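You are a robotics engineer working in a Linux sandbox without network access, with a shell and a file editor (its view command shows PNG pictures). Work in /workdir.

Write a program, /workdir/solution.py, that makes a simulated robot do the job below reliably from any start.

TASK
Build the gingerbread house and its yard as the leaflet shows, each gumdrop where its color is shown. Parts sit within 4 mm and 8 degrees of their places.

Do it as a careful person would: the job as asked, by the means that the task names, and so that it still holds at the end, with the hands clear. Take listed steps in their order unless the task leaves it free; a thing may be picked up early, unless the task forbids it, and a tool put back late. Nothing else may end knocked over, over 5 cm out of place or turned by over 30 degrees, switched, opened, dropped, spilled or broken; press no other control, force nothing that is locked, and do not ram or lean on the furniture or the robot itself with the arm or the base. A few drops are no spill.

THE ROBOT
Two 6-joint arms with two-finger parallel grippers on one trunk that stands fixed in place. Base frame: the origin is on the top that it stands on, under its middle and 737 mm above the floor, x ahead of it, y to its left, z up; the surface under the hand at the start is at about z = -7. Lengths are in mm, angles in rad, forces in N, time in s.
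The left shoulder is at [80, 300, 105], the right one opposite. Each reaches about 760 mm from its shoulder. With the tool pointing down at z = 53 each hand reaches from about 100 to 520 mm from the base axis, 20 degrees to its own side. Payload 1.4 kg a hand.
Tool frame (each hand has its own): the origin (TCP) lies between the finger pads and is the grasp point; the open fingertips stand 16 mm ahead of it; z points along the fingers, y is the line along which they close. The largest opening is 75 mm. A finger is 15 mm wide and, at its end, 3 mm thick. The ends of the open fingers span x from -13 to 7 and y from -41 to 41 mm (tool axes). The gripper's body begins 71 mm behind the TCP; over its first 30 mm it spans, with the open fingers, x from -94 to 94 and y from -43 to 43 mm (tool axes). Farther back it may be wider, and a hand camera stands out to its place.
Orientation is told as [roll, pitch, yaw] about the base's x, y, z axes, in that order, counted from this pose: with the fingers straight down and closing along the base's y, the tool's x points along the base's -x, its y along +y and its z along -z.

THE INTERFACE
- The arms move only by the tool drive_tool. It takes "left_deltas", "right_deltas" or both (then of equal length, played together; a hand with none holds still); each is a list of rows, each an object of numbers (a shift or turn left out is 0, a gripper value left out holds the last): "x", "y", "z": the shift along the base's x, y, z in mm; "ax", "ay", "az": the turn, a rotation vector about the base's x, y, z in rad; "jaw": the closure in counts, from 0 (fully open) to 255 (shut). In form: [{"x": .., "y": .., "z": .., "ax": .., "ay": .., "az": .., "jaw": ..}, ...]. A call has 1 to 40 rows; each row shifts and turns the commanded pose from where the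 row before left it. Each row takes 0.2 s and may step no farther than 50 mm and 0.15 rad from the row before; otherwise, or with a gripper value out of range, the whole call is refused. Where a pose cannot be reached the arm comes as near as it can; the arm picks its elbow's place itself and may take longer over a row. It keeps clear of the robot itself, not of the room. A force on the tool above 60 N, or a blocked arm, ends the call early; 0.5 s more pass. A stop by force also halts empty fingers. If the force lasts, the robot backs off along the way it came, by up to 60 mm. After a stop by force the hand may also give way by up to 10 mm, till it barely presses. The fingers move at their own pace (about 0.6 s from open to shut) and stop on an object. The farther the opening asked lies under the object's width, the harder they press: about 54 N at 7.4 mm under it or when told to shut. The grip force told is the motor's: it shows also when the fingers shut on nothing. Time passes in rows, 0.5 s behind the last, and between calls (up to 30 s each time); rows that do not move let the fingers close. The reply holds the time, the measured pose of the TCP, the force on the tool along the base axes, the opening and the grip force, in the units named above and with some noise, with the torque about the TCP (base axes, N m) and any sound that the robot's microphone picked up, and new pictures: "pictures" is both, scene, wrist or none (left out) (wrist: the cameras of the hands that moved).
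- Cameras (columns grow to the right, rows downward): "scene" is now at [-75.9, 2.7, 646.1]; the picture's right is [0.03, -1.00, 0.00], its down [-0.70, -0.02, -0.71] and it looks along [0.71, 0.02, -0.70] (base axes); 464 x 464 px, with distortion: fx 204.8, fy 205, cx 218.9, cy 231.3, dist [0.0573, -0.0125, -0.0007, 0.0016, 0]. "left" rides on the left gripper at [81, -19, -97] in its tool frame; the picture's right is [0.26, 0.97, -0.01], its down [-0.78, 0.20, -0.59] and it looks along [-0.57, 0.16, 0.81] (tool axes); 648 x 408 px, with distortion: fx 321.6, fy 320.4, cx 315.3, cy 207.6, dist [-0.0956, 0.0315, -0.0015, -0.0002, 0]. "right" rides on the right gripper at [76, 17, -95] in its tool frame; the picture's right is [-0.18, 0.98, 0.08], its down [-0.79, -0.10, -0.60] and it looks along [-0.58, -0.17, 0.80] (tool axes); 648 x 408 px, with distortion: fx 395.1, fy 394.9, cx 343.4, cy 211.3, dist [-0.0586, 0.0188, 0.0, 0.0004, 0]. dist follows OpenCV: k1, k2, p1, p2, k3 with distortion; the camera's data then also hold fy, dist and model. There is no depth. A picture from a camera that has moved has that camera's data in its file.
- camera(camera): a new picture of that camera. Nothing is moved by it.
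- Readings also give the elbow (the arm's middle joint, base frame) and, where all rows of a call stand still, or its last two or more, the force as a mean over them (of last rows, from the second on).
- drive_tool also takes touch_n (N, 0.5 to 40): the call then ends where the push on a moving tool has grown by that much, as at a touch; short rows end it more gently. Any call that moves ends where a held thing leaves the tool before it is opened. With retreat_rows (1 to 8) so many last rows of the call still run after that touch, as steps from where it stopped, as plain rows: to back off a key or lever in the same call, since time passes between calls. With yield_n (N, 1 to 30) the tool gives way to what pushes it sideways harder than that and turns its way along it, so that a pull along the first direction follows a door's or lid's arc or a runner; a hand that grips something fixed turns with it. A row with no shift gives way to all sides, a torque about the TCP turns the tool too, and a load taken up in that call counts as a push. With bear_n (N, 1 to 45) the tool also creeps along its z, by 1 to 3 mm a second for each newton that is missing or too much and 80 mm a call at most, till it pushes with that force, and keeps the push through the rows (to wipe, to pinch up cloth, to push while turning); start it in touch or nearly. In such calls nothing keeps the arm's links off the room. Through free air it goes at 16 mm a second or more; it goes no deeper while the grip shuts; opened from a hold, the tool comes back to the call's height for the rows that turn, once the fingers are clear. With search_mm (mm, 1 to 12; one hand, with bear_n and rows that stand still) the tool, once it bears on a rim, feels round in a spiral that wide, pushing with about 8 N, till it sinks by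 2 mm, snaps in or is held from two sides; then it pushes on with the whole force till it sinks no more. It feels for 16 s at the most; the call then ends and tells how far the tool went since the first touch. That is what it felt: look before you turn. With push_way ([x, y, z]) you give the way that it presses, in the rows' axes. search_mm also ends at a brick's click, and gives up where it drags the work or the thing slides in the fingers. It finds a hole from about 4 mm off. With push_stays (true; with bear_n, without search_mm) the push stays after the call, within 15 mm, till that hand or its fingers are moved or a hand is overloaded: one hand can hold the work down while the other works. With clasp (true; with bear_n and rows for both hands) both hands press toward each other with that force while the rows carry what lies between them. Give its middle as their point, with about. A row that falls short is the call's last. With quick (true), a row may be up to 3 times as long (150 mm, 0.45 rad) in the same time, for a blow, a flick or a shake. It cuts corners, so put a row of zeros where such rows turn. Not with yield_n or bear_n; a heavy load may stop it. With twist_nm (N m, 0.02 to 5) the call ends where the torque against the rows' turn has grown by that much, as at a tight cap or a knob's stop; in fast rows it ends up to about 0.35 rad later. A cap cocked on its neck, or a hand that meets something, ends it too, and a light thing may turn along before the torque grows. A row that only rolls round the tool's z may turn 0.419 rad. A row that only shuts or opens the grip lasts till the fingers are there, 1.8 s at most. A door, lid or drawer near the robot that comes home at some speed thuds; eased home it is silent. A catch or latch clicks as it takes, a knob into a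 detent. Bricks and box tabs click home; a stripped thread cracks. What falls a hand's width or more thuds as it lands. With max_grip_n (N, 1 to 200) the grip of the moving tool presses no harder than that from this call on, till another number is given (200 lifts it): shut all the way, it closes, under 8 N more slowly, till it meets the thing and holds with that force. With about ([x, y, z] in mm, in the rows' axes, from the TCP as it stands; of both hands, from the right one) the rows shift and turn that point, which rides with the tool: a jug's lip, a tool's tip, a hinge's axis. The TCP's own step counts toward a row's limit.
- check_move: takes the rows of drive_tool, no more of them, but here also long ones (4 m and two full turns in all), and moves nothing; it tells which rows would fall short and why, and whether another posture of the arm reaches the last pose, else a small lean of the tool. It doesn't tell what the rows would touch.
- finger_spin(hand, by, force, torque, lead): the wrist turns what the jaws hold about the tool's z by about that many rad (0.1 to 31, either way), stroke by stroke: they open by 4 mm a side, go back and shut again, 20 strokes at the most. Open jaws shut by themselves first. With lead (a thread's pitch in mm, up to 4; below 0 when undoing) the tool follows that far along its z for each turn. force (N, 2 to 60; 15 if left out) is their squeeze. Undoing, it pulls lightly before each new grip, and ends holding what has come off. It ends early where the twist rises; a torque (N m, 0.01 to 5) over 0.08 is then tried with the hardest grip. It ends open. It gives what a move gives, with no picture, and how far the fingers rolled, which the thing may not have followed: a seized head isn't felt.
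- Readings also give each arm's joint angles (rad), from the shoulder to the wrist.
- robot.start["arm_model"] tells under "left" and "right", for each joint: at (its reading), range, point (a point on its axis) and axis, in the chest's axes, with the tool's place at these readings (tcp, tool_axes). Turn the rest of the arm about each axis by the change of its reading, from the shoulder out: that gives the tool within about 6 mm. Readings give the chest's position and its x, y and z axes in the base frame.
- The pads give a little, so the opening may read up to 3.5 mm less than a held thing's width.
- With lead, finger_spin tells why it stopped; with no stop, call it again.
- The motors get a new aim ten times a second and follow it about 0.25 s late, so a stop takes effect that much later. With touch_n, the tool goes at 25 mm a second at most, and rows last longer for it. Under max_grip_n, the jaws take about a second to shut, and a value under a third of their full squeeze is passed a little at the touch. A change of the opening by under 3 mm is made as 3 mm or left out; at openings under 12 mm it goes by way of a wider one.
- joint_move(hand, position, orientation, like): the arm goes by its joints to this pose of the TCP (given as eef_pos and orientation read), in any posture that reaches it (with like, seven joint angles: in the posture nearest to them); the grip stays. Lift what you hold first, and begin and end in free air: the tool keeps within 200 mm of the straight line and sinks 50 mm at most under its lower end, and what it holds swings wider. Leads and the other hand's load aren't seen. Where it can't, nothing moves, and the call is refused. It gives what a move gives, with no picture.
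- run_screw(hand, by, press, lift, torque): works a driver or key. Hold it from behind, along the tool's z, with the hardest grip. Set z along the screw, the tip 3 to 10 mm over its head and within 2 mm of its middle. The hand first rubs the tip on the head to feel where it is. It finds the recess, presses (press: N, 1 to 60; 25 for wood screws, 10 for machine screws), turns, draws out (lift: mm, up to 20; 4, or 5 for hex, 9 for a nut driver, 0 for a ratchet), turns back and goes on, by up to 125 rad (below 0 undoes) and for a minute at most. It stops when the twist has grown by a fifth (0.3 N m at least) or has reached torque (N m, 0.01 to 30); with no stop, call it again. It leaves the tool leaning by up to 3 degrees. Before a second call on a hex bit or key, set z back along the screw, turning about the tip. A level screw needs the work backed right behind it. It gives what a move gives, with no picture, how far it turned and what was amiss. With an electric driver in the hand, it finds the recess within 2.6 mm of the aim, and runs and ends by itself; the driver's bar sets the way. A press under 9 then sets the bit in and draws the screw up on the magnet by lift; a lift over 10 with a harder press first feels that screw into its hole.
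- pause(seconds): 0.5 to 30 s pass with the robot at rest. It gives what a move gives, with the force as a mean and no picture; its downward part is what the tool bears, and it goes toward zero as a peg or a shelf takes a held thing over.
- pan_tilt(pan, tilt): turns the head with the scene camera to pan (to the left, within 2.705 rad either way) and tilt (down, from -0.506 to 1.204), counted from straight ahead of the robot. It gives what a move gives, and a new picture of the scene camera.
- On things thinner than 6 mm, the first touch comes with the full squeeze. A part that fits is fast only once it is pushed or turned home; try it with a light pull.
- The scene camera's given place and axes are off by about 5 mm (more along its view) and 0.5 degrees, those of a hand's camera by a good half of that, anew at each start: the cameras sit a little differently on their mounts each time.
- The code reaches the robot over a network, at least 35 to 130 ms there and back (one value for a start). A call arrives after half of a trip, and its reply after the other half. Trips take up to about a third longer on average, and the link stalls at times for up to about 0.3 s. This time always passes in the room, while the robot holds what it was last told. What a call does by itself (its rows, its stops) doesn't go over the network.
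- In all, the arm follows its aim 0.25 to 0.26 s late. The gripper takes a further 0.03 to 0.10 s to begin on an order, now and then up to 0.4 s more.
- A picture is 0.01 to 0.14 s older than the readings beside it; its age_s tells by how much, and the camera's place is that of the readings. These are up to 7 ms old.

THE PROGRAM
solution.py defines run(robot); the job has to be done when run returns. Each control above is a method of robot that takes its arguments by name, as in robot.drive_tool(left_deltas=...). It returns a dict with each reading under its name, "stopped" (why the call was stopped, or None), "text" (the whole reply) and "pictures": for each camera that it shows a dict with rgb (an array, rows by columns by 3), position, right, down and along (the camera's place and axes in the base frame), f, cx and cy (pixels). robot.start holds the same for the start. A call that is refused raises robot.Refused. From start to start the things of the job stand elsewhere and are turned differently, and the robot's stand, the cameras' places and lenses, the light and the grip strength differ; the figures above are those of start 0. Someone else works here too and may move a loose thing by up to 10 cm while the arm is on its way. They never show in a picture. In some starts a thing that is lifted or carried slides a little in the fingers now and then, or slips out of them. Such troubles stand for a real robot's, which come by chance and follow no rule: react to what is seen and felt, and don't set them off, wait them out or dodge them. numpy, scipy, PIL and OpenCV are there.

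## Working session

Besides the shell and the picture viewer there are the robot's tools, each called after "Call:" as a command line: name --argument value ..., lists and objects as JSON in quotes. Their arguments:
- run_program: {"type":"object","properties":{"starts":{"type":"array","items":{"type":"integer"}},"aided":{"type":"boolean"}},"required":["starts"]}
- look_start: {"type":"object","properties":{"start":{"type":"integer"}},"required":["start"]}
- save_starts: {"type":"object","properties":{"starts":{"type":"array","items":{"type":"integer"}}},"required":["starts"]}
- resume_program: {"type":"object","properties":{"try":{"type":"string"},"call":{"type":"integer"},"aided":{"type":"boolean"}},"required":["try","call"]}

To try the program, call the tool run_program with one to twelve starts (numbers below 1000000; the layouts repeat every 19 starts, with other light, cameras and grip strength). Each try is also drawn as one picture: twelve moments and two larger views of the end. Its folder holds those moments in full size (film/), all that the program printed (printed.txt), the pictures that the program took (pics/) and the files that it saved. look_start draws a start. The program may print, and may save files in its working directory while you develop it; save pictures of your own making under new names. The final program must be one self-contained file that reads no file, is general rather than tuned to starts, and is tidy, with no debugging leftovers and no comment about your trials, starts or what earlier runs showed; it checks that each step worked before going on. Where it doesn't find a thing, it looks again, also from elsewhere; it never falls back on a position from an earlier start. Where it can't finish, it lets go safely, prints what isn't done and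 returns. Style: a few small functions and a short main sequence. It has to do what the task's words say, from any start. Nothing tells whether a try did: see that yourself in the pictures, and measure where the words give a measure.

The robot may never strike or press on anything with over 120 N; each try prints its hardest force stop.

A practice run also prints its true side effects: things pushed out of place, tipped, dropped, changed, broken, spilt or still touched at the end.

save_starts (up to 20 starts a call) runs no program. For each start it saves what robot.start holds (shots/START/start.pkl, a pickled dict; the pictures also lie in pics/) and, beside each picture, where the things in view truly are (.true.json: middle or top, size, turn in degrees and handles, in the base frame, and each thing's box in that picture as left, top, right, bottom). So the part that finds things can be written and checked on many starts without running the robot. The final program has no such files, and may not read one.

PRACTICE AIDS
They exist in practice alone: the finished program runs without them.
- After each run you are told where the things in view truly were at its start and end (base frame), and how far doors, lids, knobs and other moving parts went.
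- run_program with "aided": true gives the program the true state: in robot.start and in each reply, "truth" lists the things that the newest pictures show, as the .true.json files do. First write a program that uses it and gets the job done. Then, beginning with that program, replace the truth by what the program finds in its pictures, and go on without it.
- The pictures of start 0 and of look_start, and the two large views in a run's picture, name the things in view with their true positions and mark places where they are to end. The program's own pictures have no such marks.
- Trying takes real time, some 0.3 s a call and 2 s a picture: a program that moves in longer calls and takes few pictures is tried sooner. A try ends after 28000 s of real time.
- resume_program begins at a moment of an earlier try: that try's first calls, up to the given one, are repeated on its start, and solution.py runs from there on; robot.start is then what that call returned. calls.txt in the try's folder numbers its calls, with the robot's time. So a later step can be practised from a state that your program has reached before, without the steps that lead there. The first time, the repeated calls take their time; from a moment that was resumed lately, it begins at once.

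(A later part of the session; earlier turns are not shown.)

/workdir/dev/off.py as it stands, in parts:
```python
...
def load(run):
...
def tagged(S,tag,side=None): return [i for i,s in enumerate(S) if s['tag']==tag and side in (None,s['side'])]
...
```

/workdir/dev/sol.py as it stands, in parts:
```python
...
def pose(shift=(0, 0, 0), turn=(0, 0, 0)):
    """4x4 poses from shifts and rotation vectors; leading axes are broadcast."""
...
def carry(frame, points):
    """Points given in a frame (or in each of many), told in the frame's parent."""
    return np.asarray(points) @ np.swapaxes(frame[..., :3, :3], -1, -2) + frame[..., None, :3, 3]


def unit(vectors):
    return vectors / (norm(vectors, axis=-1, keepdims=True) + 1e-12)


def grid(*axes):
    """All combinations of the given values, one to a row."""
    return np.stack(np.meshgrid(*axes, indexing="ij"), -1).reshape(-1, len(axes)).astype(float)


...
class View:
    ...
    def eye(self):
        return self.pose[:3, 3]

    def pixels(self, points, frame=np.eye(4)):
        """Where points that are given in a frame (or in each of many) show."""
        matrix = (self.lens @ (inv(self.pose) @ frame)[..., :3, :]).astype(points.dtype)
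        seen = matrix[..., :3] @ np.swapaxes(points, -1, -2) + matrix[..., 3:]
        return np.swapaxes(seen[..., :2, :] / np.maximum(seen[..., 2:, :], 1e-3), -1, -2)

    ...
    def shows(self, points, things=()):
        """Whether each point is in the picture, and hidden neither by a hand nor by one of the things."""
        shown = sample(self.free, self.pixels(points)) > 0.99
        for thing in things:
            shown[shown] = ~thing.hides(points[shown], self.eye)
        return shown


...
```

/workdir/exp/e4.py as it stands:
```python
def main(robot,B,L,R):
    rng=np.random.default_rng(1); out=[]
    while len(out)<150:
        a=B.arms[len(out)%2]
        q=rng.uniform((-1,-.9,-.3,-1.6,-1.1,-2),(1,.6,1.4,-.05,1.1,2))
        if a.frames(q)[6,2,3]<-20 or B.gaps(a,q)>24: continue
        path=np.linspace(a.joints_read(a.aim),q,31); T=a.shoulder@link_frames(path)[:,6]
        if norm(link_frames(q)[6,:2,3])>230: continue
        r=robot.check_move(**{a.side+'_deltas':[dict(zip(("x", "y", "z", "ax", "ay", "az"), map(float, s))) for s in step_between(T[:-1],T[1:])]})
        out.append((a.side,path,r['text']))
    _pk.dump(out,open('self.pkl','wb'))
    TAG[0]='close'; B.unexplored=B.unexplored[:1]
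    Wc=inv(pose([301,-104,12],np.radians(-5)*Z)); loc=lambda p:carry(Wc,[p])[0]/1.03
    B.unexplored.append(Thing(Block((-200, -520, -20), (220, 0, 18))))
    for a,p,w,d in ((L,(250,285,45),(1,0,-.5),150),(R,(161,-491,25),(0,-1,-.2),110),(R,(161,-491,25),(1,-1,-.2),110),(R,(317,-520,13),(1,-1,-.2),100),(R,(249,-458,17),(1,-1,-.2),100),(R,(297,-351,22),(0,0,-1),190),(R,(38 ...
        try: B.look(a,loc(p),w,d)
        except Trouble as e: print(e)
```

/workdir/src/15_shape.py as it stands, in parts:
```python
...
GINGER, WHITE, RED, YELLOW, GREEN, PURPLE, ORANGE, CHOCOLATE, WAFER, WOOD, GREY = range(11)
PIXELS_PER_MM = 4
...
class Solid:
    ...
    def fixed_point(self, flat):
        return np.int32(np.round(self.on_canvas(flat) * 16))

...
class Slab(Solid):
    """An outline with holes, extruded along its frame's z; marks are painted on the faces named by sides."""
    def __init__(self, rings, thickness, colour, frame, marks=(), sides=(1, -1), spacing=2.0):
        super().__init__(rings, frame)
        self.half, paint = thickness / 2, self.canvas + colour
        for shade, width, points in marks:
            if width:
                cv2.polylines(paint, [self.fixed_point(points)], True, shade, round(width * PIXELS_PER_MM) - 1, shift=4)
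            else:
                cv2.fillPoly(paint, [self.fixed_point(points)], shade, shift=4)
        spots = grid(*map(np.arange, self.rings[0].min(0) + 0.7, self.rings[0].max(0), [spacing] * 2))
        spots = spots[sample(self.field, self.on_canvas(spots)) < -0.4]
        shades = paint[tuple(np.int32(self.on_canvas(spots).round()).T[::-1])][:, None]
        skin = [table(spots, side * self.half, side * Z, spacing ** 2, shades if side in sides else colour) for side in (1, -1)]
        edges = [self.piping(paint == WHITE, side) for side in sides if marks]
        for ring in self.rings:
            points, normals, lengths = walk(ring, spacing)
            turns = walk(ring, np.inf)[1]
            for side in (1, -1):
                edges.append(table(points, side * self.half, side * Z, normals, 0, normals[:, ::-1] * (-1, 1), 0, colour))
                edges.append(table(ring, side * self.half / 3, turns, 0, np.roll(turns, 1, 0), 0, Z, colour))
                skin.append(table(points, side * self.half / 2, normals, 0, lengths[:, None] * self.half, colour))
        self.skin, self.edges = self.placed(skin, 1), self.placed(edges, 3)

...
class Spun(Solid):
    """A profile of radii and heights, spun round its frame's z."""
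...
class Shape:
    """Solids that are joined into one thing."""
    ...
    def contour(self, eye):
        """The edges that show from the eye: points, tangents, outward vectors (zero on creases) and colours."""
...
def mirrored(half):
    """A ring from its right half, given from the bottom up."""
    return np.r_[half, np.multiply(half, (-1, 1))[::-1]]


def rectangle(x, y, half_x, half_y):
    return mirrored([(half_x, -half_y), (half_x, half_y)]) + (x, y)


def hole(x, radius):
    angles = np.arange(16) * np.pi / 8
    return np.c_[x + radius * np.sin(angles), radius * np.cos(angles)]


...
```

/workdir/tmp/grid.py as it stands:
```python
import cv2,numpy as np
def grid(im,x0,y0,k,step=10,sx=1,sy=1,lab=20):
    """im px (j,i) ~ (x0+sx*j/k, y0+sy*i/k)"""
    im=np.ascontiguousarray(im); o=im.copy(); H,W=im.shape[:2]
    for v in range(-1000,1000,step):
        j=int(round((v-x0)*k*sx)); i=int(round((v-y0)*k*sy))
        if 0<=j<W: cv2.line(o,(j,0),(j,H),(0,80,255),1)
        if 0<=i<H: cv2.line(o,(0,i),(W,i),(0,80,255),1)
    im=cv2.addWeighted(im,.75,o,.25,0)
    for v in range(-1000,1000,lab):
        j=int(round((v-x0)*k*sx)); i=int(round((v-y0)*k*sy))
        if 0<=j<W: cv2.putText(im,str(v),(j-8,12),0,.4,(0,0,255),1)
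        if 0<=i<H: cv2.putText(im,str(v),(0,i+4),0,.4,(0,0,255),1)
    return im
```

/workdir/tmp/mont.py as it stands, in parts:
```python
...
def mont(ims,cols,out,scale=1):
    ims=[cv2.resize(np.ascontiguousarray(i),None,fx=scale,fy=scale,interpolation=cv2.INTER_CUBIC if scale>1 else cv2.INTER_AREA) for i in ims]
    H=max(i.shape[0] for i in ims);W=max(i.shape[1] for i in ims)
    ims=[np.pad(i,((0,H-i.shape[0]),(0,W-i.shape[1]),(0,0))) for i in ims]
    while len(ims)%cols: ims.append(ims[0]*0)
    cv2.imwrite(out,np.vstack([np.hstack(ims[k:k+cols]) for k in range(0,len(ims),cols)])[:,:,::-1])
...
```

```bash
cd /workdir && cat src/50_arm.py src/60_bench.py
```

```text
# ---------------------------------------------------------------- an arm

# Cross-sections of a finger in the tool's frame: z, the two ends in x, and the thickness.
FINGER = np.array([(16, 5, -8, 2.8), (0, 6, -23, 4.8), (-22, 7, -44, 11.5), (-36, 7.5, -62, 16.5),
                   (-48, 8, -92, 21), (-62, 8, -94, 23)])
PALM = grid((4, -94), (-42, 42), (-63, -100))
PARKED = np.array([0.15, -0.3, -0.05, -0.3, 0, 0])


def finger_balls():
    """Balls (x, y, z, radius) that fill a finger whose pad lies at y = 0."""
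    balls, z = [], 14.4
    while z > -62:
        rear, front, thickness = (np.interp(-z, -FINGER[:, 0], column) for column in FINGER.T[1:])
        radius = thickness / 2
        count = int((rear - front - thickness) / (radius + 2)) + 2
        balls += [(x, radius, z, radius) for x in np.linspace(rear - radius, front + radius, count)]
        z -= radius + 2.5
    return np.array(balls)


FINGER_BALLS = finger_balls()
LINK_BALLS = {1: grid([0], [0], np.arange(0, 265, 44), [42]),
              2: np.linspace((20, 0, 60, 44), (245, 0, 60, 44), 6),
              3: grid([0], [0], (-37, -74), [48]),
              6: np.r_[grid((-14, -34, -56, -76), (-26, -9, 9, 26), [-80], [21]), grid([-44], [0], (-112, -140), [34])]}


class Arm:
    """One arm: its calibration against the cake board, its readings and its moves."""

    def __init__(self, robot, side, cake_pose):
        self.robot, self.side, self.reply = robot, side, robot.start
        self.parked = PARKED * (1 if side == "left" else (-1, 1, 1, 1, 1, 1))
        self.shoulder = pose(robot.start["chest position"] + robot.start["arm_model"][side]["point"][0] * (X + Y))
        self.aim = self.tool_reading()
        self.joints, self.play = self.joints_read(self.aim), 0.0
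        self.given_mount = inv(self.aim) @ View(robot.start["pictures"][side]).reading
        self.given_base = inv(cake_pose @ turned(Y, 0.017))
        self.sightings, self.held, self.grip = [], None, np.eye(4)
        self.adopt(np.zeros(7), np.zeros(18))

    def adopt(self, shared, own):
        """Take over the errors that both arms share (cake pose, scale) and its own (base, camera, joints)."""
        self.shared, self.own, self.per_mm, self.offsets = shared, own, 1 / (1 + shared[6]), own[12:]
        self.base = pose(shared[:3], shared[3:6]) @ self.given_base @ pose(own[:3], own[3:6]) @ self.shoulder
        self.mount = sized(self.given_mount @ pose(own[6:9], own[9:12]), self.per_mm)

    def tool_reading(self):
        turn = Rotation.from_euler("xyz", self.reply[self.side + "_orientation"]).as_rotvec()
        return pose(self.reply[self.side + "_eef_pos"], turn) @ FINGERS_DOWN

    def joints_read(self, reading):
        return joint_angles(inv(self.shoulder) @ reading)[0]

    def frames(self, joints):
        """Where the joints and the tool truly are at these readings."""
        return sized(self.base @ link_frames(joints + self.offsets + sag(joints)), self.per_mm)

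    def reach(self, tools):
        """About which readings put the tool at these poses, and the margin to the arm's limits there."""
        joints, margin = joint_angles(inv(self.base) @ sized(tools, 1 / self.per_mm))
        joints = joints - self.offsets
        limits = np.minimum(joints - JOINT_RANGE[0], JOINT_RANGE[1] - joints).min(-1)
        return joints, np.minimum(np.minimum(margin + 0.1, limits), joints[..., 2] + 1.1)

    def joints_for(self, tools):
        joints = self.reach(tools)[0]
        return joints - sag(joints)

    def balls(self, joints, opening):
        """Centres and radii of balls that fill the arm."""
        frames, finger = self.frames(joints), FINGER_BALLS + (0, opening / 2, 0, 0)
        camera = np.linspace((*(self.mount[:3, 3] - 14 * self.mount[:3, 2]) / self.per_mm, 25), (0, 0, -115, 10), 4)
        groups = {**LINK_BALLS, 6: np.r_[LINK_BALLS[6], camera, finger, finger * (1, -1, 1, 1)]}
        centres = [carry(frames[..., link, :, :], balls[:, :3] * self.per_mm) for link, balls in groups.items()]
        return np.concatenate(centres, -2), np.vstack(list(groups.values()))[:, 3] * self.per_mm

    def hulls(self):
        """Corners of convex bodies that make up the hand and the forearm as they stand now."""
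        frames = self.frames(self.true_joints)
        for side in (1, -1):
            sections = [grid(ends, side * (self.opening / 2 + np.array([0, thick])), [z]) for z, *ends, thick in FINGER]
            yield from (carry(frames[6], np.r_[pair] * self.per_mm) for pair in zip(sections, sections[1:]))
        yield carry(frames[6], PALM * self.per_mm)
        for link, balls in LINK_BALLS.items():
            yield from (carry(frames[link], ball[:3] + ball[3] * unit(grid(*[(-1, 0, 1)] * 3))) for ball in balls if ball[3] > 30)

    @property
    def true_joints(self):
        return self.joints - self.play * np.eye(6)[0]

    @property
    def tool(self):
        return self.frames(self.true_joints)[6]

    @property
    def opening(self):
        return self.reply[self.side + "_opening"]

    def note(self, reading):
        joints = self.joints_read(reading)
        self.play = np.clip(self.play + joints[0] - self.joints[0], -SHOULDER_PLAY, SHOULDER_PLAY)
        self.joints = joints

    def add_sighting(self, view, information):
        doubt = inv(information / 2 + 1e-6 * np.eye(6)) + np.diag([0.3] * 3 + [0.001] * 3) ** 2
        self.sightings.append((view.joints, view.pose, np.linalg.cholesky(inv(doubt)).T))

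    def misfits(self):
        """By how many standard deviations the calibration misses each measured camera pose."""
        if not self.sightings:
            return np.zeros(0)
        joints, measured, roots = map(np.array, zip(*self.sightings))
        return np.einsum("nij,nj->ni", roots, twist(inv(measured) @ self.frames(joints)[:, 6] @ self.mount)).ravel()

    def picture(self):
        view = View(self.robot.camera(camera=self.side)["pictures"][self.side])
        self.note(view.reading @ inv(self.given_mount))
        view.arm, view.joints, view.pose = self, self.true_joints, self.tool @ self.mount
        return view

    def send(self, rows, **options):
        """Play rows of drive_tool; False if the arm was stopped or fell short."""
        for first in range(0, len(rows), 40):
            self.reply = self.robot.drive_tool(**{self.side + "_deltas": rows[first:first + 40]}, **options)
            self.note(self.tool_reading())
            if self.reply["stopped"] or "out of reach" in self.reply["text"] or "short by" in self.reply["text"]:
                self.aim = self.tool_reading()
                return False
        return True

    def follow(self, path):
        """Drive through a path of joint readings, one row for each."""
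        aims = np.r_[[self.aim], self.shoulder @ link_frames(path)[:, 6]]
        self.aim = aims[-1]
        steps = step_between(aims[:-1], aims[1:])
        return self.send([dict(zip(("x", "y", "z", "ax", "ay", "az"), map(float, step))) for step in steps] + [{}])

    def trim(self, share):
        """Make up in later moves for a share of what the arm now lies off its aim."""
        self.aim = stepped(self.aim, share * step_between(self.aim, self.shoulder @ link_frames(self.true_joints)[6]))

    def swing_through(self, stops, pace=1.0):
        """Go through these readings along straight lines in joint space, easing in and out of each."""
        path = [self.joints_read(self.aim)]
        for stop in stops:
            tools = link_frames(np.linspace(path[-1], stop, 13))[:, 6]
            steps = step_between(tools[:-1], tools[1:]) * 12
            rows = int(max(norm(steps[:, :3], axis=1).max() / 29, norm(steps[:, 3:], axis=1).max() / 0.09) / pace) + 2
            path.extend(path[-1] + np.outer(0.5 - 0.5 * np.cos(np.pi * np.arange(1, rows + 1) / rows), stop - path[-1]))
        return self.follow(np.array(path[1:]))

    def slide_to(self, tool, stride=8.0):
        """Take the tool to a pose along a straight line."""
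        start = self.frames(self.joints_read(self.aim))[6]
        step = step_between(start, tool)
        rows = int(max(norm(step[:3]) / stride, norm(step[3:]) / 0.06)) + 1
        return self.follow(self.joints_for(stepped(start, np.linspace(0, step, rows + 1)[1:])))

    def set_jaws(self, opening, force=20):
        return self.send([{"jaw": float(np.clip(255 * (1 - opening / 75), 0, 255))}], max_grip_n=force)


SHARED_SIGMA = np.r_[[15] * 3, 0.01, 0.01, 0.05, 0.04]
OWN_SIGMA = np.r_[10, 6, 4, [0.005] * 3, [3] * 3, [0.005] * 3, 0.015, 0.01, 0.015, [0.04] * 3]


def calibrate(arms):
    """Fit the cake's pose, the kit's scale and both arms' errors to the camera poses measured so far."""
    def misfit(errors):
        for arm, own in zip(arms, errors[7:].reshape(2, -1)):
            arm.adopt(errors[:7], own)
        return np.concatenate([arm.misfits() for arm in arms])

    errors, sigma = np.r_[arms[0].shared, arms[0].own, arms[1].own], np.r_[SHARED_SIGMA, OWN_SIGMA, OWN_SIGMA]
    for _ in range(2):
        now = misfit(errors)
        slopes = np.transpose([misfit(errors + step) - now for step in np.diag(sigma * 1e-3)]) / (sigma * 1e-3)
        wanted, weights = slopes @ errors - now, np.ones(len(now))
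        for _ in range(6):
            errors = solve(slopes, wanted, weights, sigma)[0]
            weights = (1 / (1 + ((slopes @ errors - wanted).reshape(-1, 6) ** 2).mean(1) / 3)).repeat(6)
    return np.sqrt((misfit(errors).reshape(-1, 6) ** 2).mean(1))


# ---------------------------------------------------------------- moving about and looking

WOOD_Z, TABLE_Z = -8.0, -20.0


def viewpoints(count=12000):
    """Ways to look at a point: the hand's turn, the point's direction from the camera, a factor on the distance."""
    rng = np.random.default_rng(0)
    pitch, side, roll, farther = rng.uniform((-1.5, -1.1, -2, -0.3), (0.4, 1.1, 2, 0.5), (count, 4)).T
    spots = rng.choice(unit(np.array([(0, -0.25, 1), (0.4, -0.13, 1), (-0.4, -0.13, 1)])), count)
    return turned(Y, pitch) @ turned(X, side) @ turned(Z, roll) @ FINGERS_DOWN, spots, np.exp(farther)


HAND_TURNS, SPOTS, FARTHER = viewpoints()


class Bench:
    """The two arms and all that is known to stand round them."""

    def __init__(self, robot):
        cake_pose = find_cake(View(robot.start["pictures"]["scene"]))
        self.arms = [Arm(robot, side, cake_pose) for side in ("left", "right")]
        self.parts = []
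        self.room = [Thing(Block(low, high), inv(cake_pose)) for low, high in ROOM]
        self.fixtures = [Thing(Block(low, high)) for low, high in FIXTURES]
        self.unexplored = [Thing(Block((-150, 125, -20), (200, 480, 100))), Thing(Block((-200, -520, -20), (220, 0, 35)))]
        self.leaflet = Thing(Block((0, -250, -20), (150, 310, 330)), pose((200, 0, TABLE_Z), 0.6 * Y))

    def other(self, arm):
        return self.arms[arm is self.arms[0]]

    def body(self, arm, joints, opening=None):
        """Balls that fill the arm and what it holds."""
        centres, radii = arm.balls(joints, arm.opening if opening is None else opening)
        if arm.held:
            load = carry(arm.frames(joints)[..., 6, :, :] @ arm.grip, arm.held.shape.skin[:150, :3])
            return np.concatenate([centres, load], -2), np.pad(radii, (0, load.shape[-2]), constant_values=2)
        return centres, radii

    def obstacles(self, arm):
        """All that this arm has to keep clear of."""
        other = self.other(arm)
        loose = [part for part in self.parts if part is not arm.held and part is not other.held]
        return (self.room + self.fixtures + self.unexplored + loose
                + [self.leaflet, Thing(Balls(*self.body(other, other.joints)))])

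    def gaps(self, arm, joints, opening=None):
        """How near the arm comes to anything, itself included, at each of these readings."""
        centres, radii = self.body(arm, joints, opening)
        to_itself = norm(centres[..., 15:37, None, :] - centres[..., None, :7, :], axis=-1) - radii[15:37, None] - radii[:7]
        return np.minimum(clearance(self.obstacles(arm), centres[..., 3:, :], radii[3:]), to_itself.min((-1, -2)))

    def route(self, arm, goal):
        """The stops of a short way to these readings that keeps clear of everything."""
        start, rng = arm.joints_read(arm.aim), np.random.default_rng(0)
        shares = grid(*[(0, 0.15, 0.35, 0.65, 1)] * 2)[:, :, None]
        shares = np.r_[shares, rng.uniform(0, 1, (150, 2, 1))]
        ends = np.array([start, goal])
        stops = ends + shares * ((0, -0.2, -0.25, -0.3, 0, 0) - ends) * (0, 1, 1, 1, 0.5, 0)
        stops[25:] += rng.normal(0, 0.15, stops[25:].shape)
        stops = stops.clip(*JOINT_RANGE + [[0.02], [-0.02]])
        for index in np.argsort(shares.sum((1, 2)) + (np.arange(len(shares)) >= 25) * 2, kind="stable"):
            way = np.r_[[start], stops[index][shares[index, :, 0] > 0], [goal]]
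            path = np.vstack([np.linspace(a, b, int(abs(b - a).max() / 0.03) + 3) for a, b in zip(way, way[1:])])
            gaps, spots = self.gaps(arm, path), arm.frames(path)[:, 6, :3, 3]
            needed = (gaps[[0, -1]] - 2 + 0.1 * cdist(spots, spots[[0, -1]])).min(1).clip(max=16)
            if (gaps >= needed).all():
                return way[1:]
        raise Trouble(f"the {arm.side} arm has no free way")

    def travel(self, arm, goal):
        for _ in range(2):
            if arm.swing_through(self.route(arm, goal), 0.6 if arm.held else 1):
                return arm.trim(0.3)
        raise Trouble(f"the {arm.side} arm was stopped on its way")

    def picture(self, arm):
        view = arm.picture()
        for corners in itertools.chain(*(each.hulls() for each in self.arms)):
            view.cover(corners)
        return view

    def look(self, arm, point, way, distance):
        """Take a picture of a point, as nearly as can be along this way and from this far."""
        turns = turned(Z, np.arctan2(*(point - arm.base[:3, 3] * arm.per_mm)[1::-1])) @ HAND_TURNS
        cameras = turns @ arm.mount
        ways = np.einsum("nij,nj->ni", cameras[:, :3, :3], SPOTS)
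        joints, margin = arm.reach(pose(point - ways * distance * FARTHER[:, None] - cameras[:, :3, 3]) @ turns)
        costs = (np.arccos((ways @ unit(np.array(way, float))).clip(-1, 1)) + abs(np.log(FARTHER))
                 + 0.02 * abs(joints - arm.joints).sum(1) + barred(margin < 0.06))
        best = cheapest(costs, lambda chosen: barred(self.gaps(arm, joints[chosen]) < 20))[0]
        if best is None:
            return None
        self.travel(arm, joints[best])
        return self.picture(arm)
```

```bash
cd /workdir && cat exp/rec.py exp/common.py exp/e3.py dev/off.py tmp/tab.py; ls runs
```

```text
import pickle as _pk, time as _time
class Rec:
    """records all replies for offline work"""
    def __init__(s, robot):
        s._r=robot; s.start=robot.start; s.Refused=robot.Refused; s.log=[('start',{},robot.start)]; s.notes=[]
    def __getattr__(s,name):
        def f(**kw):
            r=getattr(s._r,name)(**kw); s.log.append((name,kw,r)); return r
        return f
    def truth(s):
        return next((r['truth'] for _,_,r in reversed(s.log) if r.get('truth')),None)
np.set_printoptions(precision=2,suppress=True,linewidth=170)
SHOTS=[]
_pic=Arm.picture
def _p(arm):
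    v=_pic(arm); r=arm.robot.log[-1][2]; o=BENCH.other(arm)
    SHOTS.append(dict(tag=TAG[0],side=arm.side,picture=r['pictures'][arm.side],pose=v.pose,opening=arm.opening,truth=r.get('truth'),joints=v.joints,ojoints=o.true_joints,oopen=o.opening))
    return v
Arm.picture=_p
TAG=['cake']
def startup(robot):
    global BENCH
    B=BENCH=Bench(robot)
    for a in B.arms:
        a.swing_through([a.joints+[0,-.35,.1,-.15,0,0],a.parked]); a.set_jaws(0)
    for a in B.arms:
        ahead=unit(-a.base[:3,3]*(X+Y)); side=np.cross(Z,ahead); Q=[]
        for i,(p,sd,r,d) in enumerate(((-.2,0,0,310),(-.5,0,.3,290),(-.45,-.45,1.4,270),(-.5,.45,-1.4,270),(-.3,.3,-.7,190),(-.1,0,0,190),(-.4,-.2,.9,190),(-.5,-.1,-1.7,190),(-.5,.1,1.7,190))):
            ds=np.arange(d,500,10.); T=turned(Z,np.arctan2(*ahead[1::-1]))@turned(Y,p)@turned(X,sd)@turned(Z,r)@FINGERS_DOWN; C=T@a.mount
            pt=np.array([-10,0,0]) if i<4 else np.array([-45,0,0])+side*40*(-1)**i
            q,m=a.reach(pose(pt-ds[:,None]*(C[:3,:3]@unit(np.array([0,-.2,1])))-C[:3,3])@T)
            ok=(m>.03)&(B.gaps(a,q)>24)
            if not ok.any(): print('skip',i); continue
            B.travel(a,q[ok.argmax()]); v=B.picture(a)
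            f=locate_camera(v,[],((60,3),(16,2),(5,1))[len(a.sightings)>3:],[6]*3+[.06]*3); Q.append(f.quality)
            if f.quality>.4: a.add_sighting(v,f.information); res=calibrate(B.arms)
        print(a.side,np.array(Q),1/a.per_mm); B.travel(a,a.parked)
    print(res)
    return B
def run(robot):
    robot=Rec(robot); B=None
    try:
        B=startup(robot); main(robot,B,*B.arms)
    finally:
        _pk.dump((SHOTS,robot.start,[(a.shared,a.own,a.sightings) for a in BENCH.arms]),open('shots.pkl','wb'))
_send=Arm.send
def _s(arm,rows,**kw):
    ok=_send(arm,rows,**kw)
    if not ok: print('  STOP',arm.side,arm.reply['stopped'],[l[:230] for l in arm.reply['text'].split('\n') if not l.startswith(('left_','right_','chest','head','time','truth')) and 'joints allow' not in l])
    return ok
Arm.send=_s
def main(robot,B,L,R):
    TAG[0]='survey'
    for a,views in ((L,[((-60,240),(.8,0,-1)),((90,220),(.7,-.3,-1)),((60,240),(0,0,-1)),((90,360),(.6,.3,-1)),((-50,370),(.7,0,-1)),((-20,320),(-.3,0,-1)),((30,300),(.4,-.7,-1))]),
                    (R,[((-90,-230),(0,0,-1)),((-140,-60),(0,.3,-1)),((170,-60),(.3,.3,-1)),((120,-240),(.4,0,-1)),((120,-410),(.3,-.2,-1)),((-100,-420),(0,-.3,-1)),((20,-380),(.2,.5,-1)),((-60,-250),(-.3,.6,-1)),((100,-200),(.2,.7,-1))])):
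        for p,w in views:
            t=_time.time(); v=B.look(a,np.r_[p,0],w,310)
            if v is None: print('none',p)
        if a is R:
            TAG[0]='leaflet'; B.look(a,np.array([260,-60,50]),(1,.2,-.7),300)
        B.travel(a,a.parked)
    print(_time.process_time())
    if abs(robot.start['head pan, tilt'][0]+.237)<.002:
        TAG[0]='close'; B.unexplored=B.unexplored[:1]
        Wc=inv(pose([301,-104,12],np.radians(-5)*Z)); loc=lambda p:carry(Wc,[p])[0]/1.03
        B.unexplored.append(Thing(Block((-200, -520, -20), (220, 0, 18))))
        for a,p,w,d in ((L,(464,121,90),(1,-.2,-.5),170),(L,(464,121,90),(1,-.6,-.5),170),(L,(250,285,45),(1,0,-.5),150),(R,(161,-491,25),(0,-1,-.2),110),(R,(161,-491,25),(1,-1,-.2),110),(R,(317,-520,13),(1,-1,-.2),100),(R,(249,-458,17),(1,-1,-.2),100),(R,(297,-351,22),(0,0,-1),190),(R,(383,-327,17),(0,0,-1),190),(R,(297,-351,22),(1,0,-.2),120)):
            B.look(a,loc(p),w,d)
import sys,pickle,time
sys.path[:0]=['/workdir/dev','/workdir/tmp']
import sol
from sol import *
from mont import mont
np.set_printoptions(precision=2,suppress=True,linewidth=200)
def offarms(start):
    st=pickle.load(open(f'/workdir/shots/{start}/start.pkl','rb')) if isinstance(start,int) else start
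    r=SimpleNamespace(start=st); cp=find_cake(View(st['pictures']['scene']))
    return [Arm(r,s,cp) for s in ('left','right')]
def load(run):
    S,st,cal=pickle.load(open(f'/workdir/runs/{run}/shots.pkl','rb'))[:3]
    B=Bench(SimpleNamespace(start=st))
    for a,(sh,own,sg) in zip(B.arms,cal):
        a.adopt(sh,own); a.sightings=sg; a.reply=dict(a.reply)
    def V(i):
        s=S[i]; a=B.arms[s['side']=='right']; o=B.other(a)
        a.robot.camera=lambda camera:{'pictures':{camera:s['picture']}}
        a.reply[a.side+'_opening']=s['opening']; o.reply[o.side+'_opening']=s['oopen']; o.joints=s['ojoints']; o.play=a.play=0
        a.note=lambda r:None; a.joints=s['joints']
        return B.picture(a)
    return B,S,V
def tagged(S,tag,side=None): return [i for i,s in enumerate(S) if s['tag']==tag and side in (None,s['side'])]
from grid import grid as G
def rect(v,F,x0,x1,y0,y1,k,z=0,step=5,lab=10,gam=.7):
    """plane x-y of frame F, y up"""
    xs=np.arange(x0,x1,1/k); ys=np.arange(y1,y0,-1/k)
    P=np.stack(np.broadcast_arrays(xs[None,:],ys[:,None],float(z)),-1)
    px=v.pixels(P.reshape(-1,3),F).reshape(P.shape[:2]+(2,))
    im=cv2.remap(v.rgb,np.float32(px),None,cv2.INTER_CUBIC)
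    im=np.uint8(255*(im/255)**gam)
    return G(im,x0,y1,k,step,1,-1,lab) if step else im
UP=np.eye(4)[:,[1,2,0,3]]
import json,pickle,numpy as np,sys
def things(s):
    T={}
    for c in ['scene','left','right']:
        for t in json.load(open(f'/workdir/shots/{s}/pics/000_{c}.true.json'))['things']:
            T[(t['name'],tuple(t['centre']))]=t
    return [T[k] for k in sorted(T)]
if __name__=='__main__':
  for s in map(int,sys.argv[1:]):
    print('==',s,'; '.join(f"{t['name'].replace('gingerbread ','')} {[int(a) for a in t['centre']]} {int(t['size'][0])} y{int(t['yaw'])}"+(f" t{t['tilt']}" if t['tilt'] else '') for t in things(s)))
002_start1
003_start1
004_start8
006_start21
006_start36
006_start8
007_start21
008_start22
009_start22
010_start22
010_start8
011_start22
012_start22
013_start0
013_start22
013_start36
013_start6
013_start8
013_start9
014_start22
```

```bash
cd /workdir && cat tmp/mont.py && ls runs/013_start22 && python3 tmp/tab.py 0 3 22 && OMP_NUM_THREADS=1 python3 - <<'E'
import sys; sys.path.insert(0,'dev')
from off import *
B,S,V=load('013_start0')
ii=tagged(S,'survey')+tagged(S,'leaflet')
print(ii)
mont([V(i).rgb for i in ii[:16]],4,'tmp/m.png') if False else None
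import inspect; print(S[ii[0]]['truth'][:2])
E
```

```text
import pickle,sys,cv2,numpy as np
def pics(run):
    L=pickle.load(open(f'/workdir/runs/{run}/log.pkl','rb'))
    return [(t,c,p) for t,_,r in L[1:] for c,p in r['pictures'].items()]
def mont(ims,cols,out,scale=1):
    ims=[cv2.resize(np.ascontiguousarray(i),None,fx=scale,fy=scale,interpolation=cv2.INTER_CUBIC if scale>1 else cv2.INTER_AREA) for i in ims]
    H=max(i.shape[0] for i in ims);W=max(i.shape[1] for i in ims)
    ims=[np.pad(i,((0,H-i.shape[0]),(0,W-i.shape[1]),(0,0))) for i in ims]
    while len(ims)%cols: ims.append(ims[0]*0)
    cv2.imwrite(out,np.vstack([np.hstack(ims[k:k+cols]) for k in range(0,len(ims),cols)])[:,:,::-1])
if __name__=='__main__':
    P=pics(sys.argv[1]); idx=eval(sys.argv[2])
    mont([P[i][2]['rgb'][::-1,::-1] for i in idx],int(sys.argv[3]),'/workdir/tmp/a.png',float(sys.argv[4]))
calls.txt
film
film.png
pics
printed.txt
shots.pkl
solution.py
== 0 chocolate ridge [425, -184, 16] 111 y79; fence [472, 393, 18] 61 y87; fence [532, 385, 18] 61 y75; gable [415, 282, 55] 122 y89; gable [485, 268, 55] 122 y80; roof [254, -152, 21] 115 y83; roof [330, -168, 21] 115 y-104; tree [348, 405, 37] 41 y93; tree [385, 405, 37] 41 y83; wall [293, 291, 34] 111 y81; wall [352, 299, 34] 111 y92; green gumdrop [357, -304, 12] 16 y151; purple gumdrop [383, -176, 12] 16 y52; red gumdrop [501, -281, 1] 16 y-177; wafer chimney [287, -250, 24] 19 y-72; yellow gumdrop [287, -362, 0] 16 y-25 t92
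== 3 chocolate ridge [383, -327, 17] 119 y74; fence [407, 273, 20] 65 y86; fence [451, 272, 20] 65 y97; gable [369, 129, 59] 131 y74; gable [464, 121, 59] 131 y85; roof [219, -345, 22] 123 y84; roof [297, -351, 22] 123 y86; tree [250, 285, 39] 44 y99; tree [314, 253, 39] 44 y97; wall [257, 138, 36] 119 y85; wall [326, 132, 36] 119 y85; iced cake board [301, -104, 12] 268 y-95; pastry work board [336, -107, 4] 873 y-95; purple gumdrop [420, -482, 13] 17 y-32; red gumdrop [158, -461, 13] 17 y-49; wafer chimney [161, -491, 25] 21 y3
== 22 chocolate ridge [383, -327, 17] 119 y74; fence [407, 273, 20] 65 y86; fence [451, 272, 20] 65 y97; gable [369, 129, 59] 131 y74; gable [464, 121, 59] 131 y85; roof [219, -345, 22] 123 y84; roof [297, -351, 22] 123 y86; tree [250, 285, 39] 44 y99; tree [314, 253, 39] 44 y97; wall [257, 138, 36] 119 y85; wall [326, 132, 36] 119 y85; iced cake board [301, -104, 12] 268 y-95; pastry work board [336, -107, 4] 873 y-95; purple gumdrop [420, -482, 13] 17 y-32; red gumdrop [158, -461, 13] 17 y-49; wafer chimney [161, -491, 25] 21 y3
[18, 19, 20, 21, 22, 23, 24, 25, 26, 27, 28, 29, 30, 31, 32, 33, 34]
[{'name': 'gingerbread gable', 'centre': [415.0, 282.0, 55.0], 'size': [122.0, 6.0, 103.0], 'yaw': 89.0, 'tilt': 0, 'foot_top_z': [4.0, 106.0]}, {'name': 'gingerbread wall', 'centre': [293.0, 291.0, 34.0], 'size': [111.0, 6.0, 61.0], 'yaw': 81.0, 'tilt': 0, 'foot_top_z': [4.0, 65.0]}]
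```

```bash
cd /workdir && OMP_NUM_THREADS=1 python3 - <<'E'
import sys; sys.path.insert(0,'dev')
from off import *
B,S,V=load('013_start0')
ii=tagged(S,'survey')+tagged(S,'leaflet')
mont([V(i).rgb for i in ii[:16]],4,'tmp/m.png',.75)
E
```

```text
(no output)
```

View /workdir/tmp/m.png

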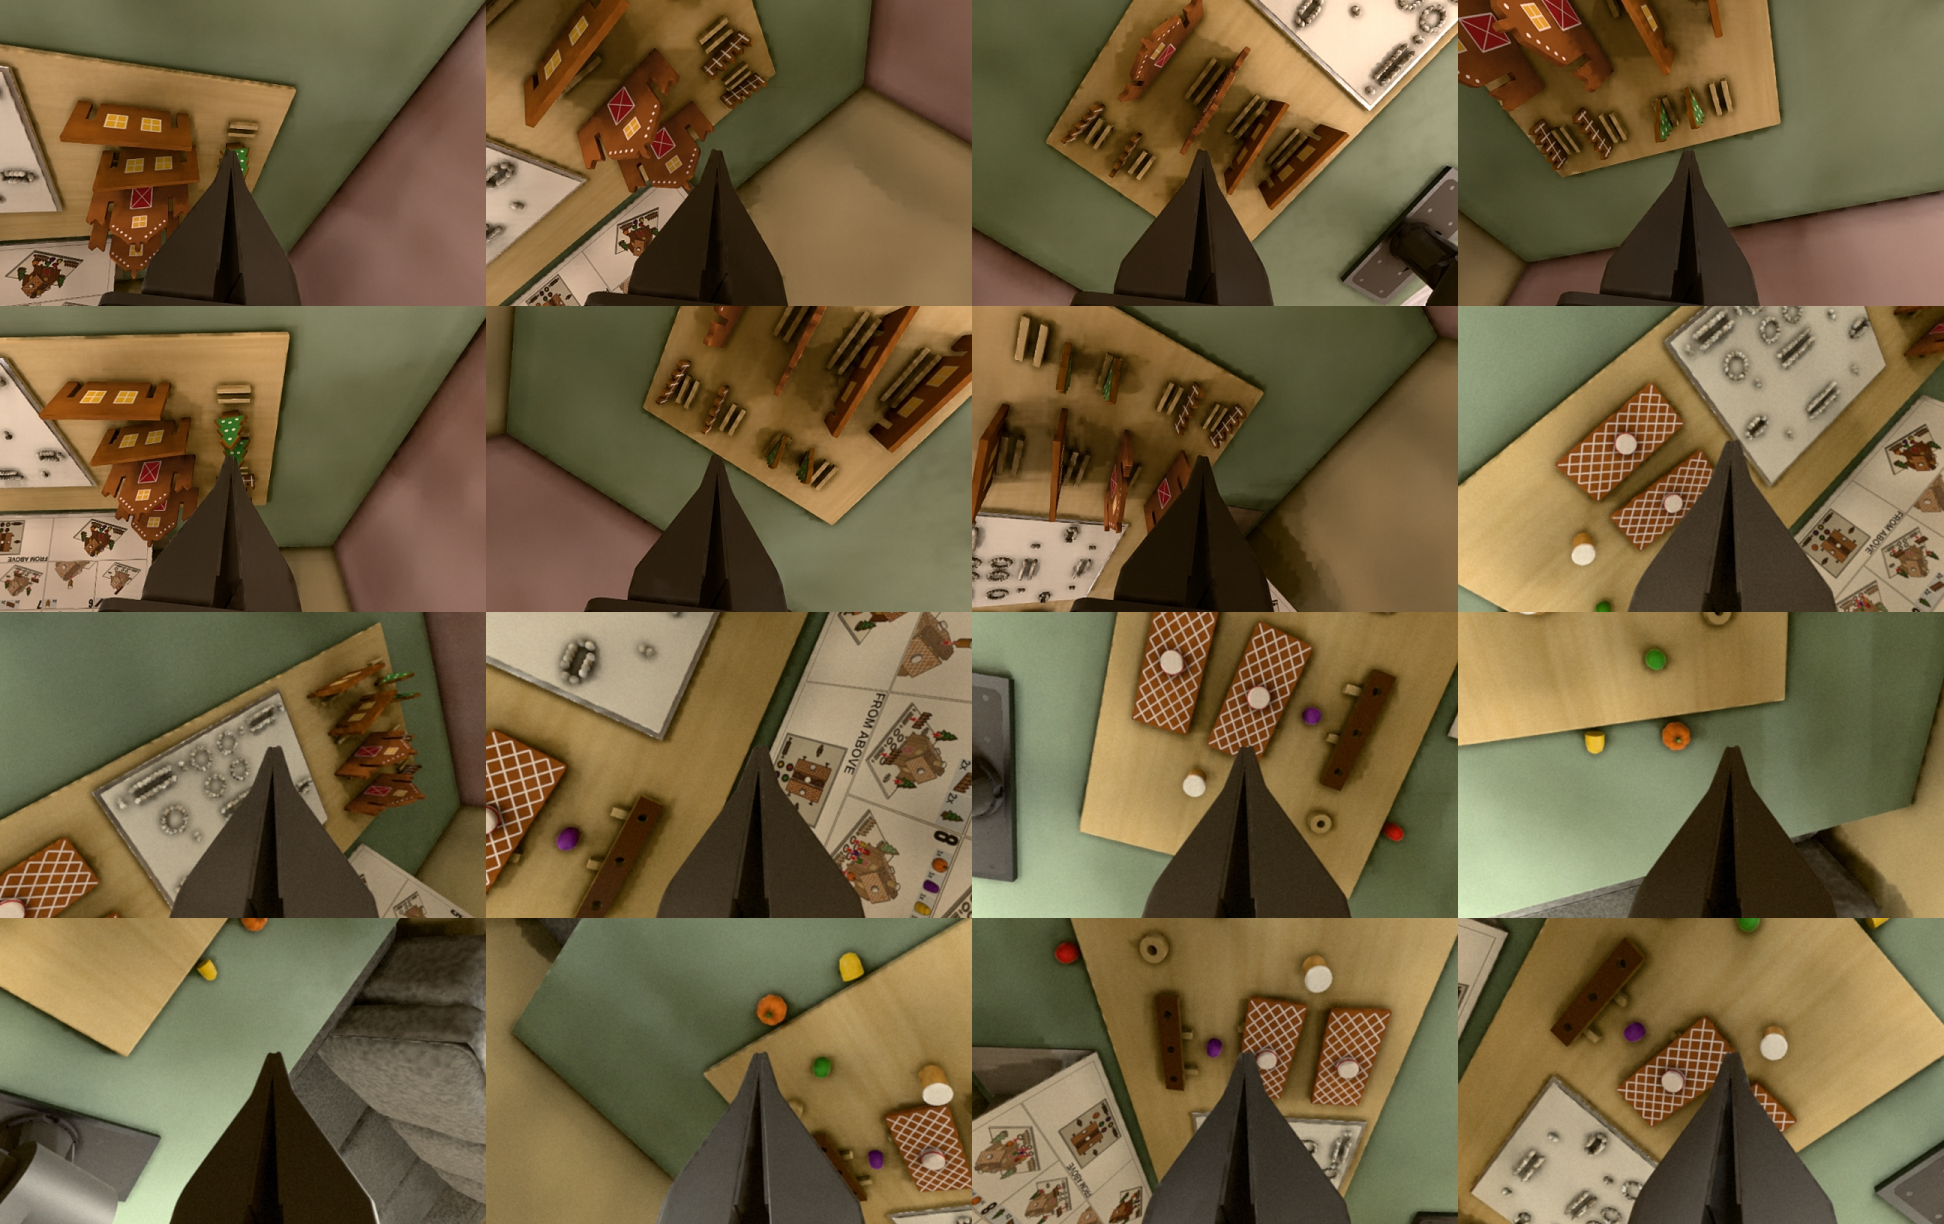

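```bash
cd /workdir && python3 - <<'E'
p='src/15_shape.py'; s=open(p).read()
s=s.replace('''        for shade, width, points in marks:
            if width:
                cv2.polylines(paint, [self.fixed_point(points)], True, shade, round(width * PIXELS_PER_MM) - 1, shift=4)
            else:
                cv2.fillPoly(paint, [self.fixed_point(points)], shade, shift=4)
''','''        for shade, ring in marks:
            cv2.fillPoly(paint, [self.fixed_point(ring)], shade, shift=4)
''')
s=s.replace('''def hole(x, radius):
    angles = np.arange(16) * np.pi / 8
    return np.c_[x + radius * np.sin(angles), radius * np.cos(angles)]
''','''def circle(x, y, radius):
    """A clockwise ring, as a hole needs it."""
    angles = np.arange(16) * np.pi / 8
    return np.c_[x + radius * np.sin(angles), y + radius * np.cos(angles)]


def stroke(start, end, width):
    across = unit(np.subtract(end, start))[::-1] * (width / 2, -width / 2)
    return np.array([start + across, end + across, end - across, start - across])
''')
open(p,'w').write(s)
E
cat > src/35_kit.py <<'E'
# ---------------------------------------------------------------- the kit

WOOD_Z, TABLE_Z = -8.0, -20.0
ROOM = [((-200, -60, -20), (0, 60, 800)), ((-300, 590, -20), (900, 700, 900)), ((640, -900, -20), (800, 700, 900)),
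        ((20, 255, -20), (110, 345, 145)), ((20, -345, -20), (110, -255, 145)),
        ((20, 195, -20), (100, 405, 20)), ((20, -405, -20), (100, -195, 20))]
FIXTURES = [((-600, -900, -200), (600, 900, -20)), ((-125, -424, -50), (193, 424, -8)), ((-110.7, -130, -50), (110.7, 130, 0))]


def plate(half_outline, marks):
    """An upright piece of gingerbread that faces along x."""
    return Shape(Slab([mirrored(half_outline)], 6, GINGER, np.eye(4)[:, [1, 2, 0, 3]], marks))


def window(x, y, half_x, half_y):
    panes = [rectangle(x + i * (half_x - 0.65), y + j * (half_y - 0.65), half_x / 2 - 1.1, half_y / 2 - 1.1)
             for i, j in grid((0.5, -0.5), (0.5, -0.5))]
    return [(WHITE, rectangle(x, y, half_x, half_y))] + [(YELLOW, pane) for pane in panes]


GABLE = plate([(63.7, 0), (63.7, 59.5), (57.6, 64.4), (52.6, 58), (43.7, 66), (42.6, 64), (42.6, 31.8), (35.1, 31.8),
               (35.1, 71.2), (33.5, 75.8), (10.3, 96.1), (2.6, 96.1), (2.6, 104.5), (1.6, 106.7)],
              [(WHITE, rectangle(0, 27.9, 13.8, 20.1)), (RED, rectangle(0, 27.9, 12.1, 18.4)), *window(0, 68.55, 9, 8.75)]
              + [(WHITE, stroke((side * 12.1, 9.5), (-side * 12.1, 46.3), 1.1)) for side in (1, -1)]
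              + [(WHITE, circle(side * (9.1 + 5.4 * i), 90.8 - 4.83 * i, 1.8)) for side in (1, -1) for i in range(5)])
WALL = plate([(35.5, 0), (36.7, 5), (36.7, 32), (44.3, 32), (44.3, 5), (45.5, 0), (57.8, 0), (57.8, 63.6)],
             window(16.95, 31.4, 10.05, 11.8) + window(-16.95, 31.4, 10.05, 11.8))
FENCE = plate([(31.8, 0), (31.8, 25), (27.3, 30.8), (22.65, 25), (22.65, 19.3), (18.3, 19.3), (18.3, 25), (13.65, 30.8),
               (9, 25), (9, 19.3), (4.65, 19.3), (4.65, 25), (0.1, 30.8)],
              [(WHITE, rectangle(13.65 * i, 15.5, 1.2, 11.3)) for i in range(-2, 3)] + [(WHITE, rectangle(0, 13.8, 30.4, 0.9))])
TREE = plate([(10.6, 0), (10.6, 13.6), (21.2, 13.6), (11.3, 32.6), (16.3, 32.6), (7.5, 49.6), (11.2, 49.6), (0.1, 69)],
             [(GREEN, mirrored([(18.5, 14.6), (9, 32.6), (14, 33), (5.2, 49.6), (8.9, 50), (0, 65)]))]
             + [(WHITE, circle(x, y, 2.3)) for x, y in mirrored([(8.5, 20.2), (0, 24.4), (4.2, 38.3), (0, 54)])])
LATTICE = [(WHITE, stroke((x - 7.24, y - side * 6.25), (x + 7.24, y + side * 6.25), 1.3))
           for x, y, side in grid(np.arange(-3.5, 4) * 14.48, np.arange(-1.5, 2) * 12.5, (1, -1))]
ROOF = Shape(Slab([rectangle(0, 0, 59.4, 26.9)], 6, GINGER, pose(3 * Z), LATTICE, sides=[1]),
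             Spun([(9.8, 5), (9.8, 18.3)], WHITE), Spun([(10.5, 10.5), (10.5, 13.8)], RED))
RIDGE = Shape(Slab([rectangle(0, 0, 57.8, 10.5)] + [circle(x, 0, 4.3) for x in (-40.5, 0, 40.5)], 8.7, CHOCOLATE, pose(4.35 * Z)))
CHIMNEY = Shape(Spun([(2.8, 0), (3.65, 2), (3.65, 11.2), (9.35, 11.2), (9.35, 39)], WAFER), Spun([(10.3, 38), (10.3, 41.3)], WHITE))
PUMPKIN = Shape(Spun([(7, 0), (11.5, 3), (13.5, 7), (13.9, 10), (13.4, 14), (11, 18), (6, 20.5)], ORANGE),
                Spun([(2, 19), (2, 25.5)], GREEN))
GUMDROPS = {colour: Shape(Spun([(8.2, 0), (8, 7), (7.5, 11), (6, 15.5), (3, 18)], colour)) for colour in (RED, YELLOW, GREEN, PURPLE)}


E
sed -i '/^WOOD_Z, TABLE_Z = -8.0, -20.0$/,+2d' src/60_bench.py; head -5 src/60_bench.py; ./mk.sh exp/rec.py exp/common.py exp/e4.py
cat >> dev/off.py <<'E'
NAMES={'gable':GABLE,'wall':WALL,'fence':FENCE,'tree':TREE,'roof':ROOF,'ridge':RIDGE,'chimney':CHIMNEY,'pumpkin':PUMPKIN,'red':GUMDROPS[RED],'yellow':GUMDROPS[YELLOW],'green':GUMDROPS[GREEN],'purple':GUMDROPS[PURPLE]}
def nameof(t): return next(k for k,v in NAMES.items() if v is t.shape)
def truths(S):
    T={}
    for s in S:
        for t in s['truth'] or []: T[(t['name'],tuple(t['centre']))]=t
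    return list(T.values())
def draw(v,things,k=1,occl=True,col=(0,255,255)):
    im=cv2.resize(np.uint8(255*(v.rgb/255)**.7),None,fx=k,fy=k,interpolation=cv2.INTER_CUBIC)
    for t in things:
        p=carry(t.pose,t.shape.contour(carry(inv(t.pose),v.eye)[0])[0])
        p=p[v.shows(p,things if occl else [t])]
        px=np.int32((v.pixels(p)+.5)*k); im[px[:,1],px[:,0]]=col
    return im
E
OMP_NUM_THREADS=1 python3 - <<'E'
import sys,time; sys.path.insert(0,'dev')
t=time.time()
from off import *
print(time.time()-t)
for k,s in NAMES.items(): print(k,len(s.skin),len(s.edges),s.low,s.high)
B,S,V=load('013_start0')
for t in truths(S): print(t)
E
```

```text
# ---------------------------------------------------------------- moving about and looking

def viewpoints(count=12000):
    """Ways to look at a point: the hand's turn, the point's direction from the camera, a factor on the distance."""
    rng = np.random.default_rng(0)
0.4603703022003174
gable 5218 1150 [ -3.1 -63.7   0. ] [  3.1  63.7 106.7]
wall 3944 866 [ -3.1 -57.8   0. ] [ 3.1 57.8 63.6]
fence 1072 562 [ -3.1 -31.8   0. ] [ 3.1 31.8 30.8]
tree 950 318 [ -3.1 -21.2   0. ] [ 3.1 21.2 69. ]
roof 3808 1446 [-59.4 -26.9   0. ] [59.4 26.9 18.3]
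ridge 1428 476 [-57.8 -10.5   0. ] [57.8 10.5  8.7]
chimney 1024 1216 [-10.3 -10.3   0. ] [10.3 10.3 41.3]
pumpkin 880 1136 [-13.9 -13.9   0. ] [13.9 13.9 25.5]
red 592 752 [-8.2 -8.2  0. ] [ 8.2  8.2 18. ]
yellow 592 752 [-8.2 -8.2  0. ] [ 8.2  8.2 18. ]
green 592 752 [-8.2 -8.2  0. ] [ 8.2  8.2 18. ]
purple 592 752 [-8.2 -8.2  0. ] [ 8.2  8.2 18. ]
{'name': 'gingerbread gable', 'centre': [415.0, 282.0, 55.0], 'size': [122.0, 6.0, 103.0], 'yaw': 89.0, 'tilt': 0, 'foot_top_z': [4.0, 106.0]}
{'name': 'gingerbread wall', 'centre': [293.0, 291.0, 34.0], 'size': [111.0, 6.0, 61.0], 'yaw': 81.0, 'tilt': 0, 'foot_top_z': [4.0, 65.0]}
{'name': 'gingerbread fence', 'centre': [472.0, 393.0, 18.0], 'size': [61.0, 6.0, 30.0], 'yaw': 87.0, 'tilt': 0, 'foot_top_z': [4.0, 33.0]}
{'name': 'gingerbread tree', 'centre': [348.0, 405.0, 37.0], 'size': [41.0, 6.0, 67.0], 'yaw': 93.0, 'tilt': 0, 'foot_top_z': [4.0, 70.0]}
{'name': 'gingerbread roof', 'centre': [254.0, -152.0, 21.0], 'size': [115.0, 52.0, 18.0], 'yaw': 83.0, 'tilt': 0, 'foot_top_z': [12.0, 30.0]}
{'name': 'gingerbread gable', 'centre': [485.0, 268.0, 55.0], 'size': [122.0, 6.0, 103.0], 'yaw': 80.0, 'tilt': 0, 'foot_top_z': [4.0, 106.0]}
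{'name': 'gingerbread wall', 'centre': [352.0, 299.0, 34.0], 'size': [111.0, 6.0, 61.0], 'yaw': 92.0, 'tilt': 0, 'foot_top_z': [4.0, 65.0]}
{'name': 'gingerbread fence', 'centre': [532.0, 385.0, 18.0], 'size': [61.0, 6.0, 30.0], 'yaw': 75.0, 'tilt': 0, 'foot_top_z': [4.0, 33.0]}
{'name': 'gingerbread tree', 'centre': [385.0, 405.0, 37.0], 'size': [41.0, 6.0, 67.0], 'yaw': 83.0, 'tilt': 0, 'foot_top_z': [4.0, 70.0]}
{'name': 'gingerbread roof', 'centre': [330.0, -168.0, 21.0], 'size': [115.0, 52.0, 18.0], 'yaw': -104.0, 'tilt': 0, 'foot_top_z': [12.0, 30.0]}
{'name': 'chocolate ridge', 'centre': [425.0, -184.0, 16.0], 'size': [111.0, 20.0, 8.0], 'yaw': 79.0, 'tilt': 0, 'foot_top_z': [12.0, 20.0]}
{'name': 'wafer chimney', 'centre': [287.0, -250.0, 24.0], 'size': [19.0, 19.0, 40.0], 'yaw': -72.0, 'tilt': 0, 'foot_top_z': [4.0, 43.0]}
{'name': 'red gumdrop', 'centre': [501.0, -281.0, 1.0], 'size': [16.0, 16.0, 18.0], 'yaw': -177.0, 'tilt': 0, 'foot_top_z': [-7.0, 10.0]}
{'name': 'green gumdrop', 'centre': [357.0, -304.0, 12.0], 'size': [16.0, 16.0, 18.0], 'yaw': 151.0, 'tilt': 0, 'foot_top_z': [4.0, 21.0]}
{'name': 'yellow gumdrop', 'centre': [287.0, -362.0, 0.0], 'size': [16.0, 16.0, 18.0], 'yaw': -25.0, 'tilt': 92, 'foot_top_z': [-10.0, 10.0]}
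{'name': 'purple gumdrop', 'centre': [383.0, -176.0, 12.0], 'size': [16.0, 16.0, 18.0], 'yaw': 52.0, 'tilt': 0, 'foot_top_z': [4.0, 21.0]}
{'name': 'marzipan pumpkin', 'centre': [358.0, -374.0, 5.0], 'size': [27.0, 27.0, 25.0], 'yaw': 104.0, 'tilt': 0, 'foot_top_z': [-7.0, 18.0]}
```

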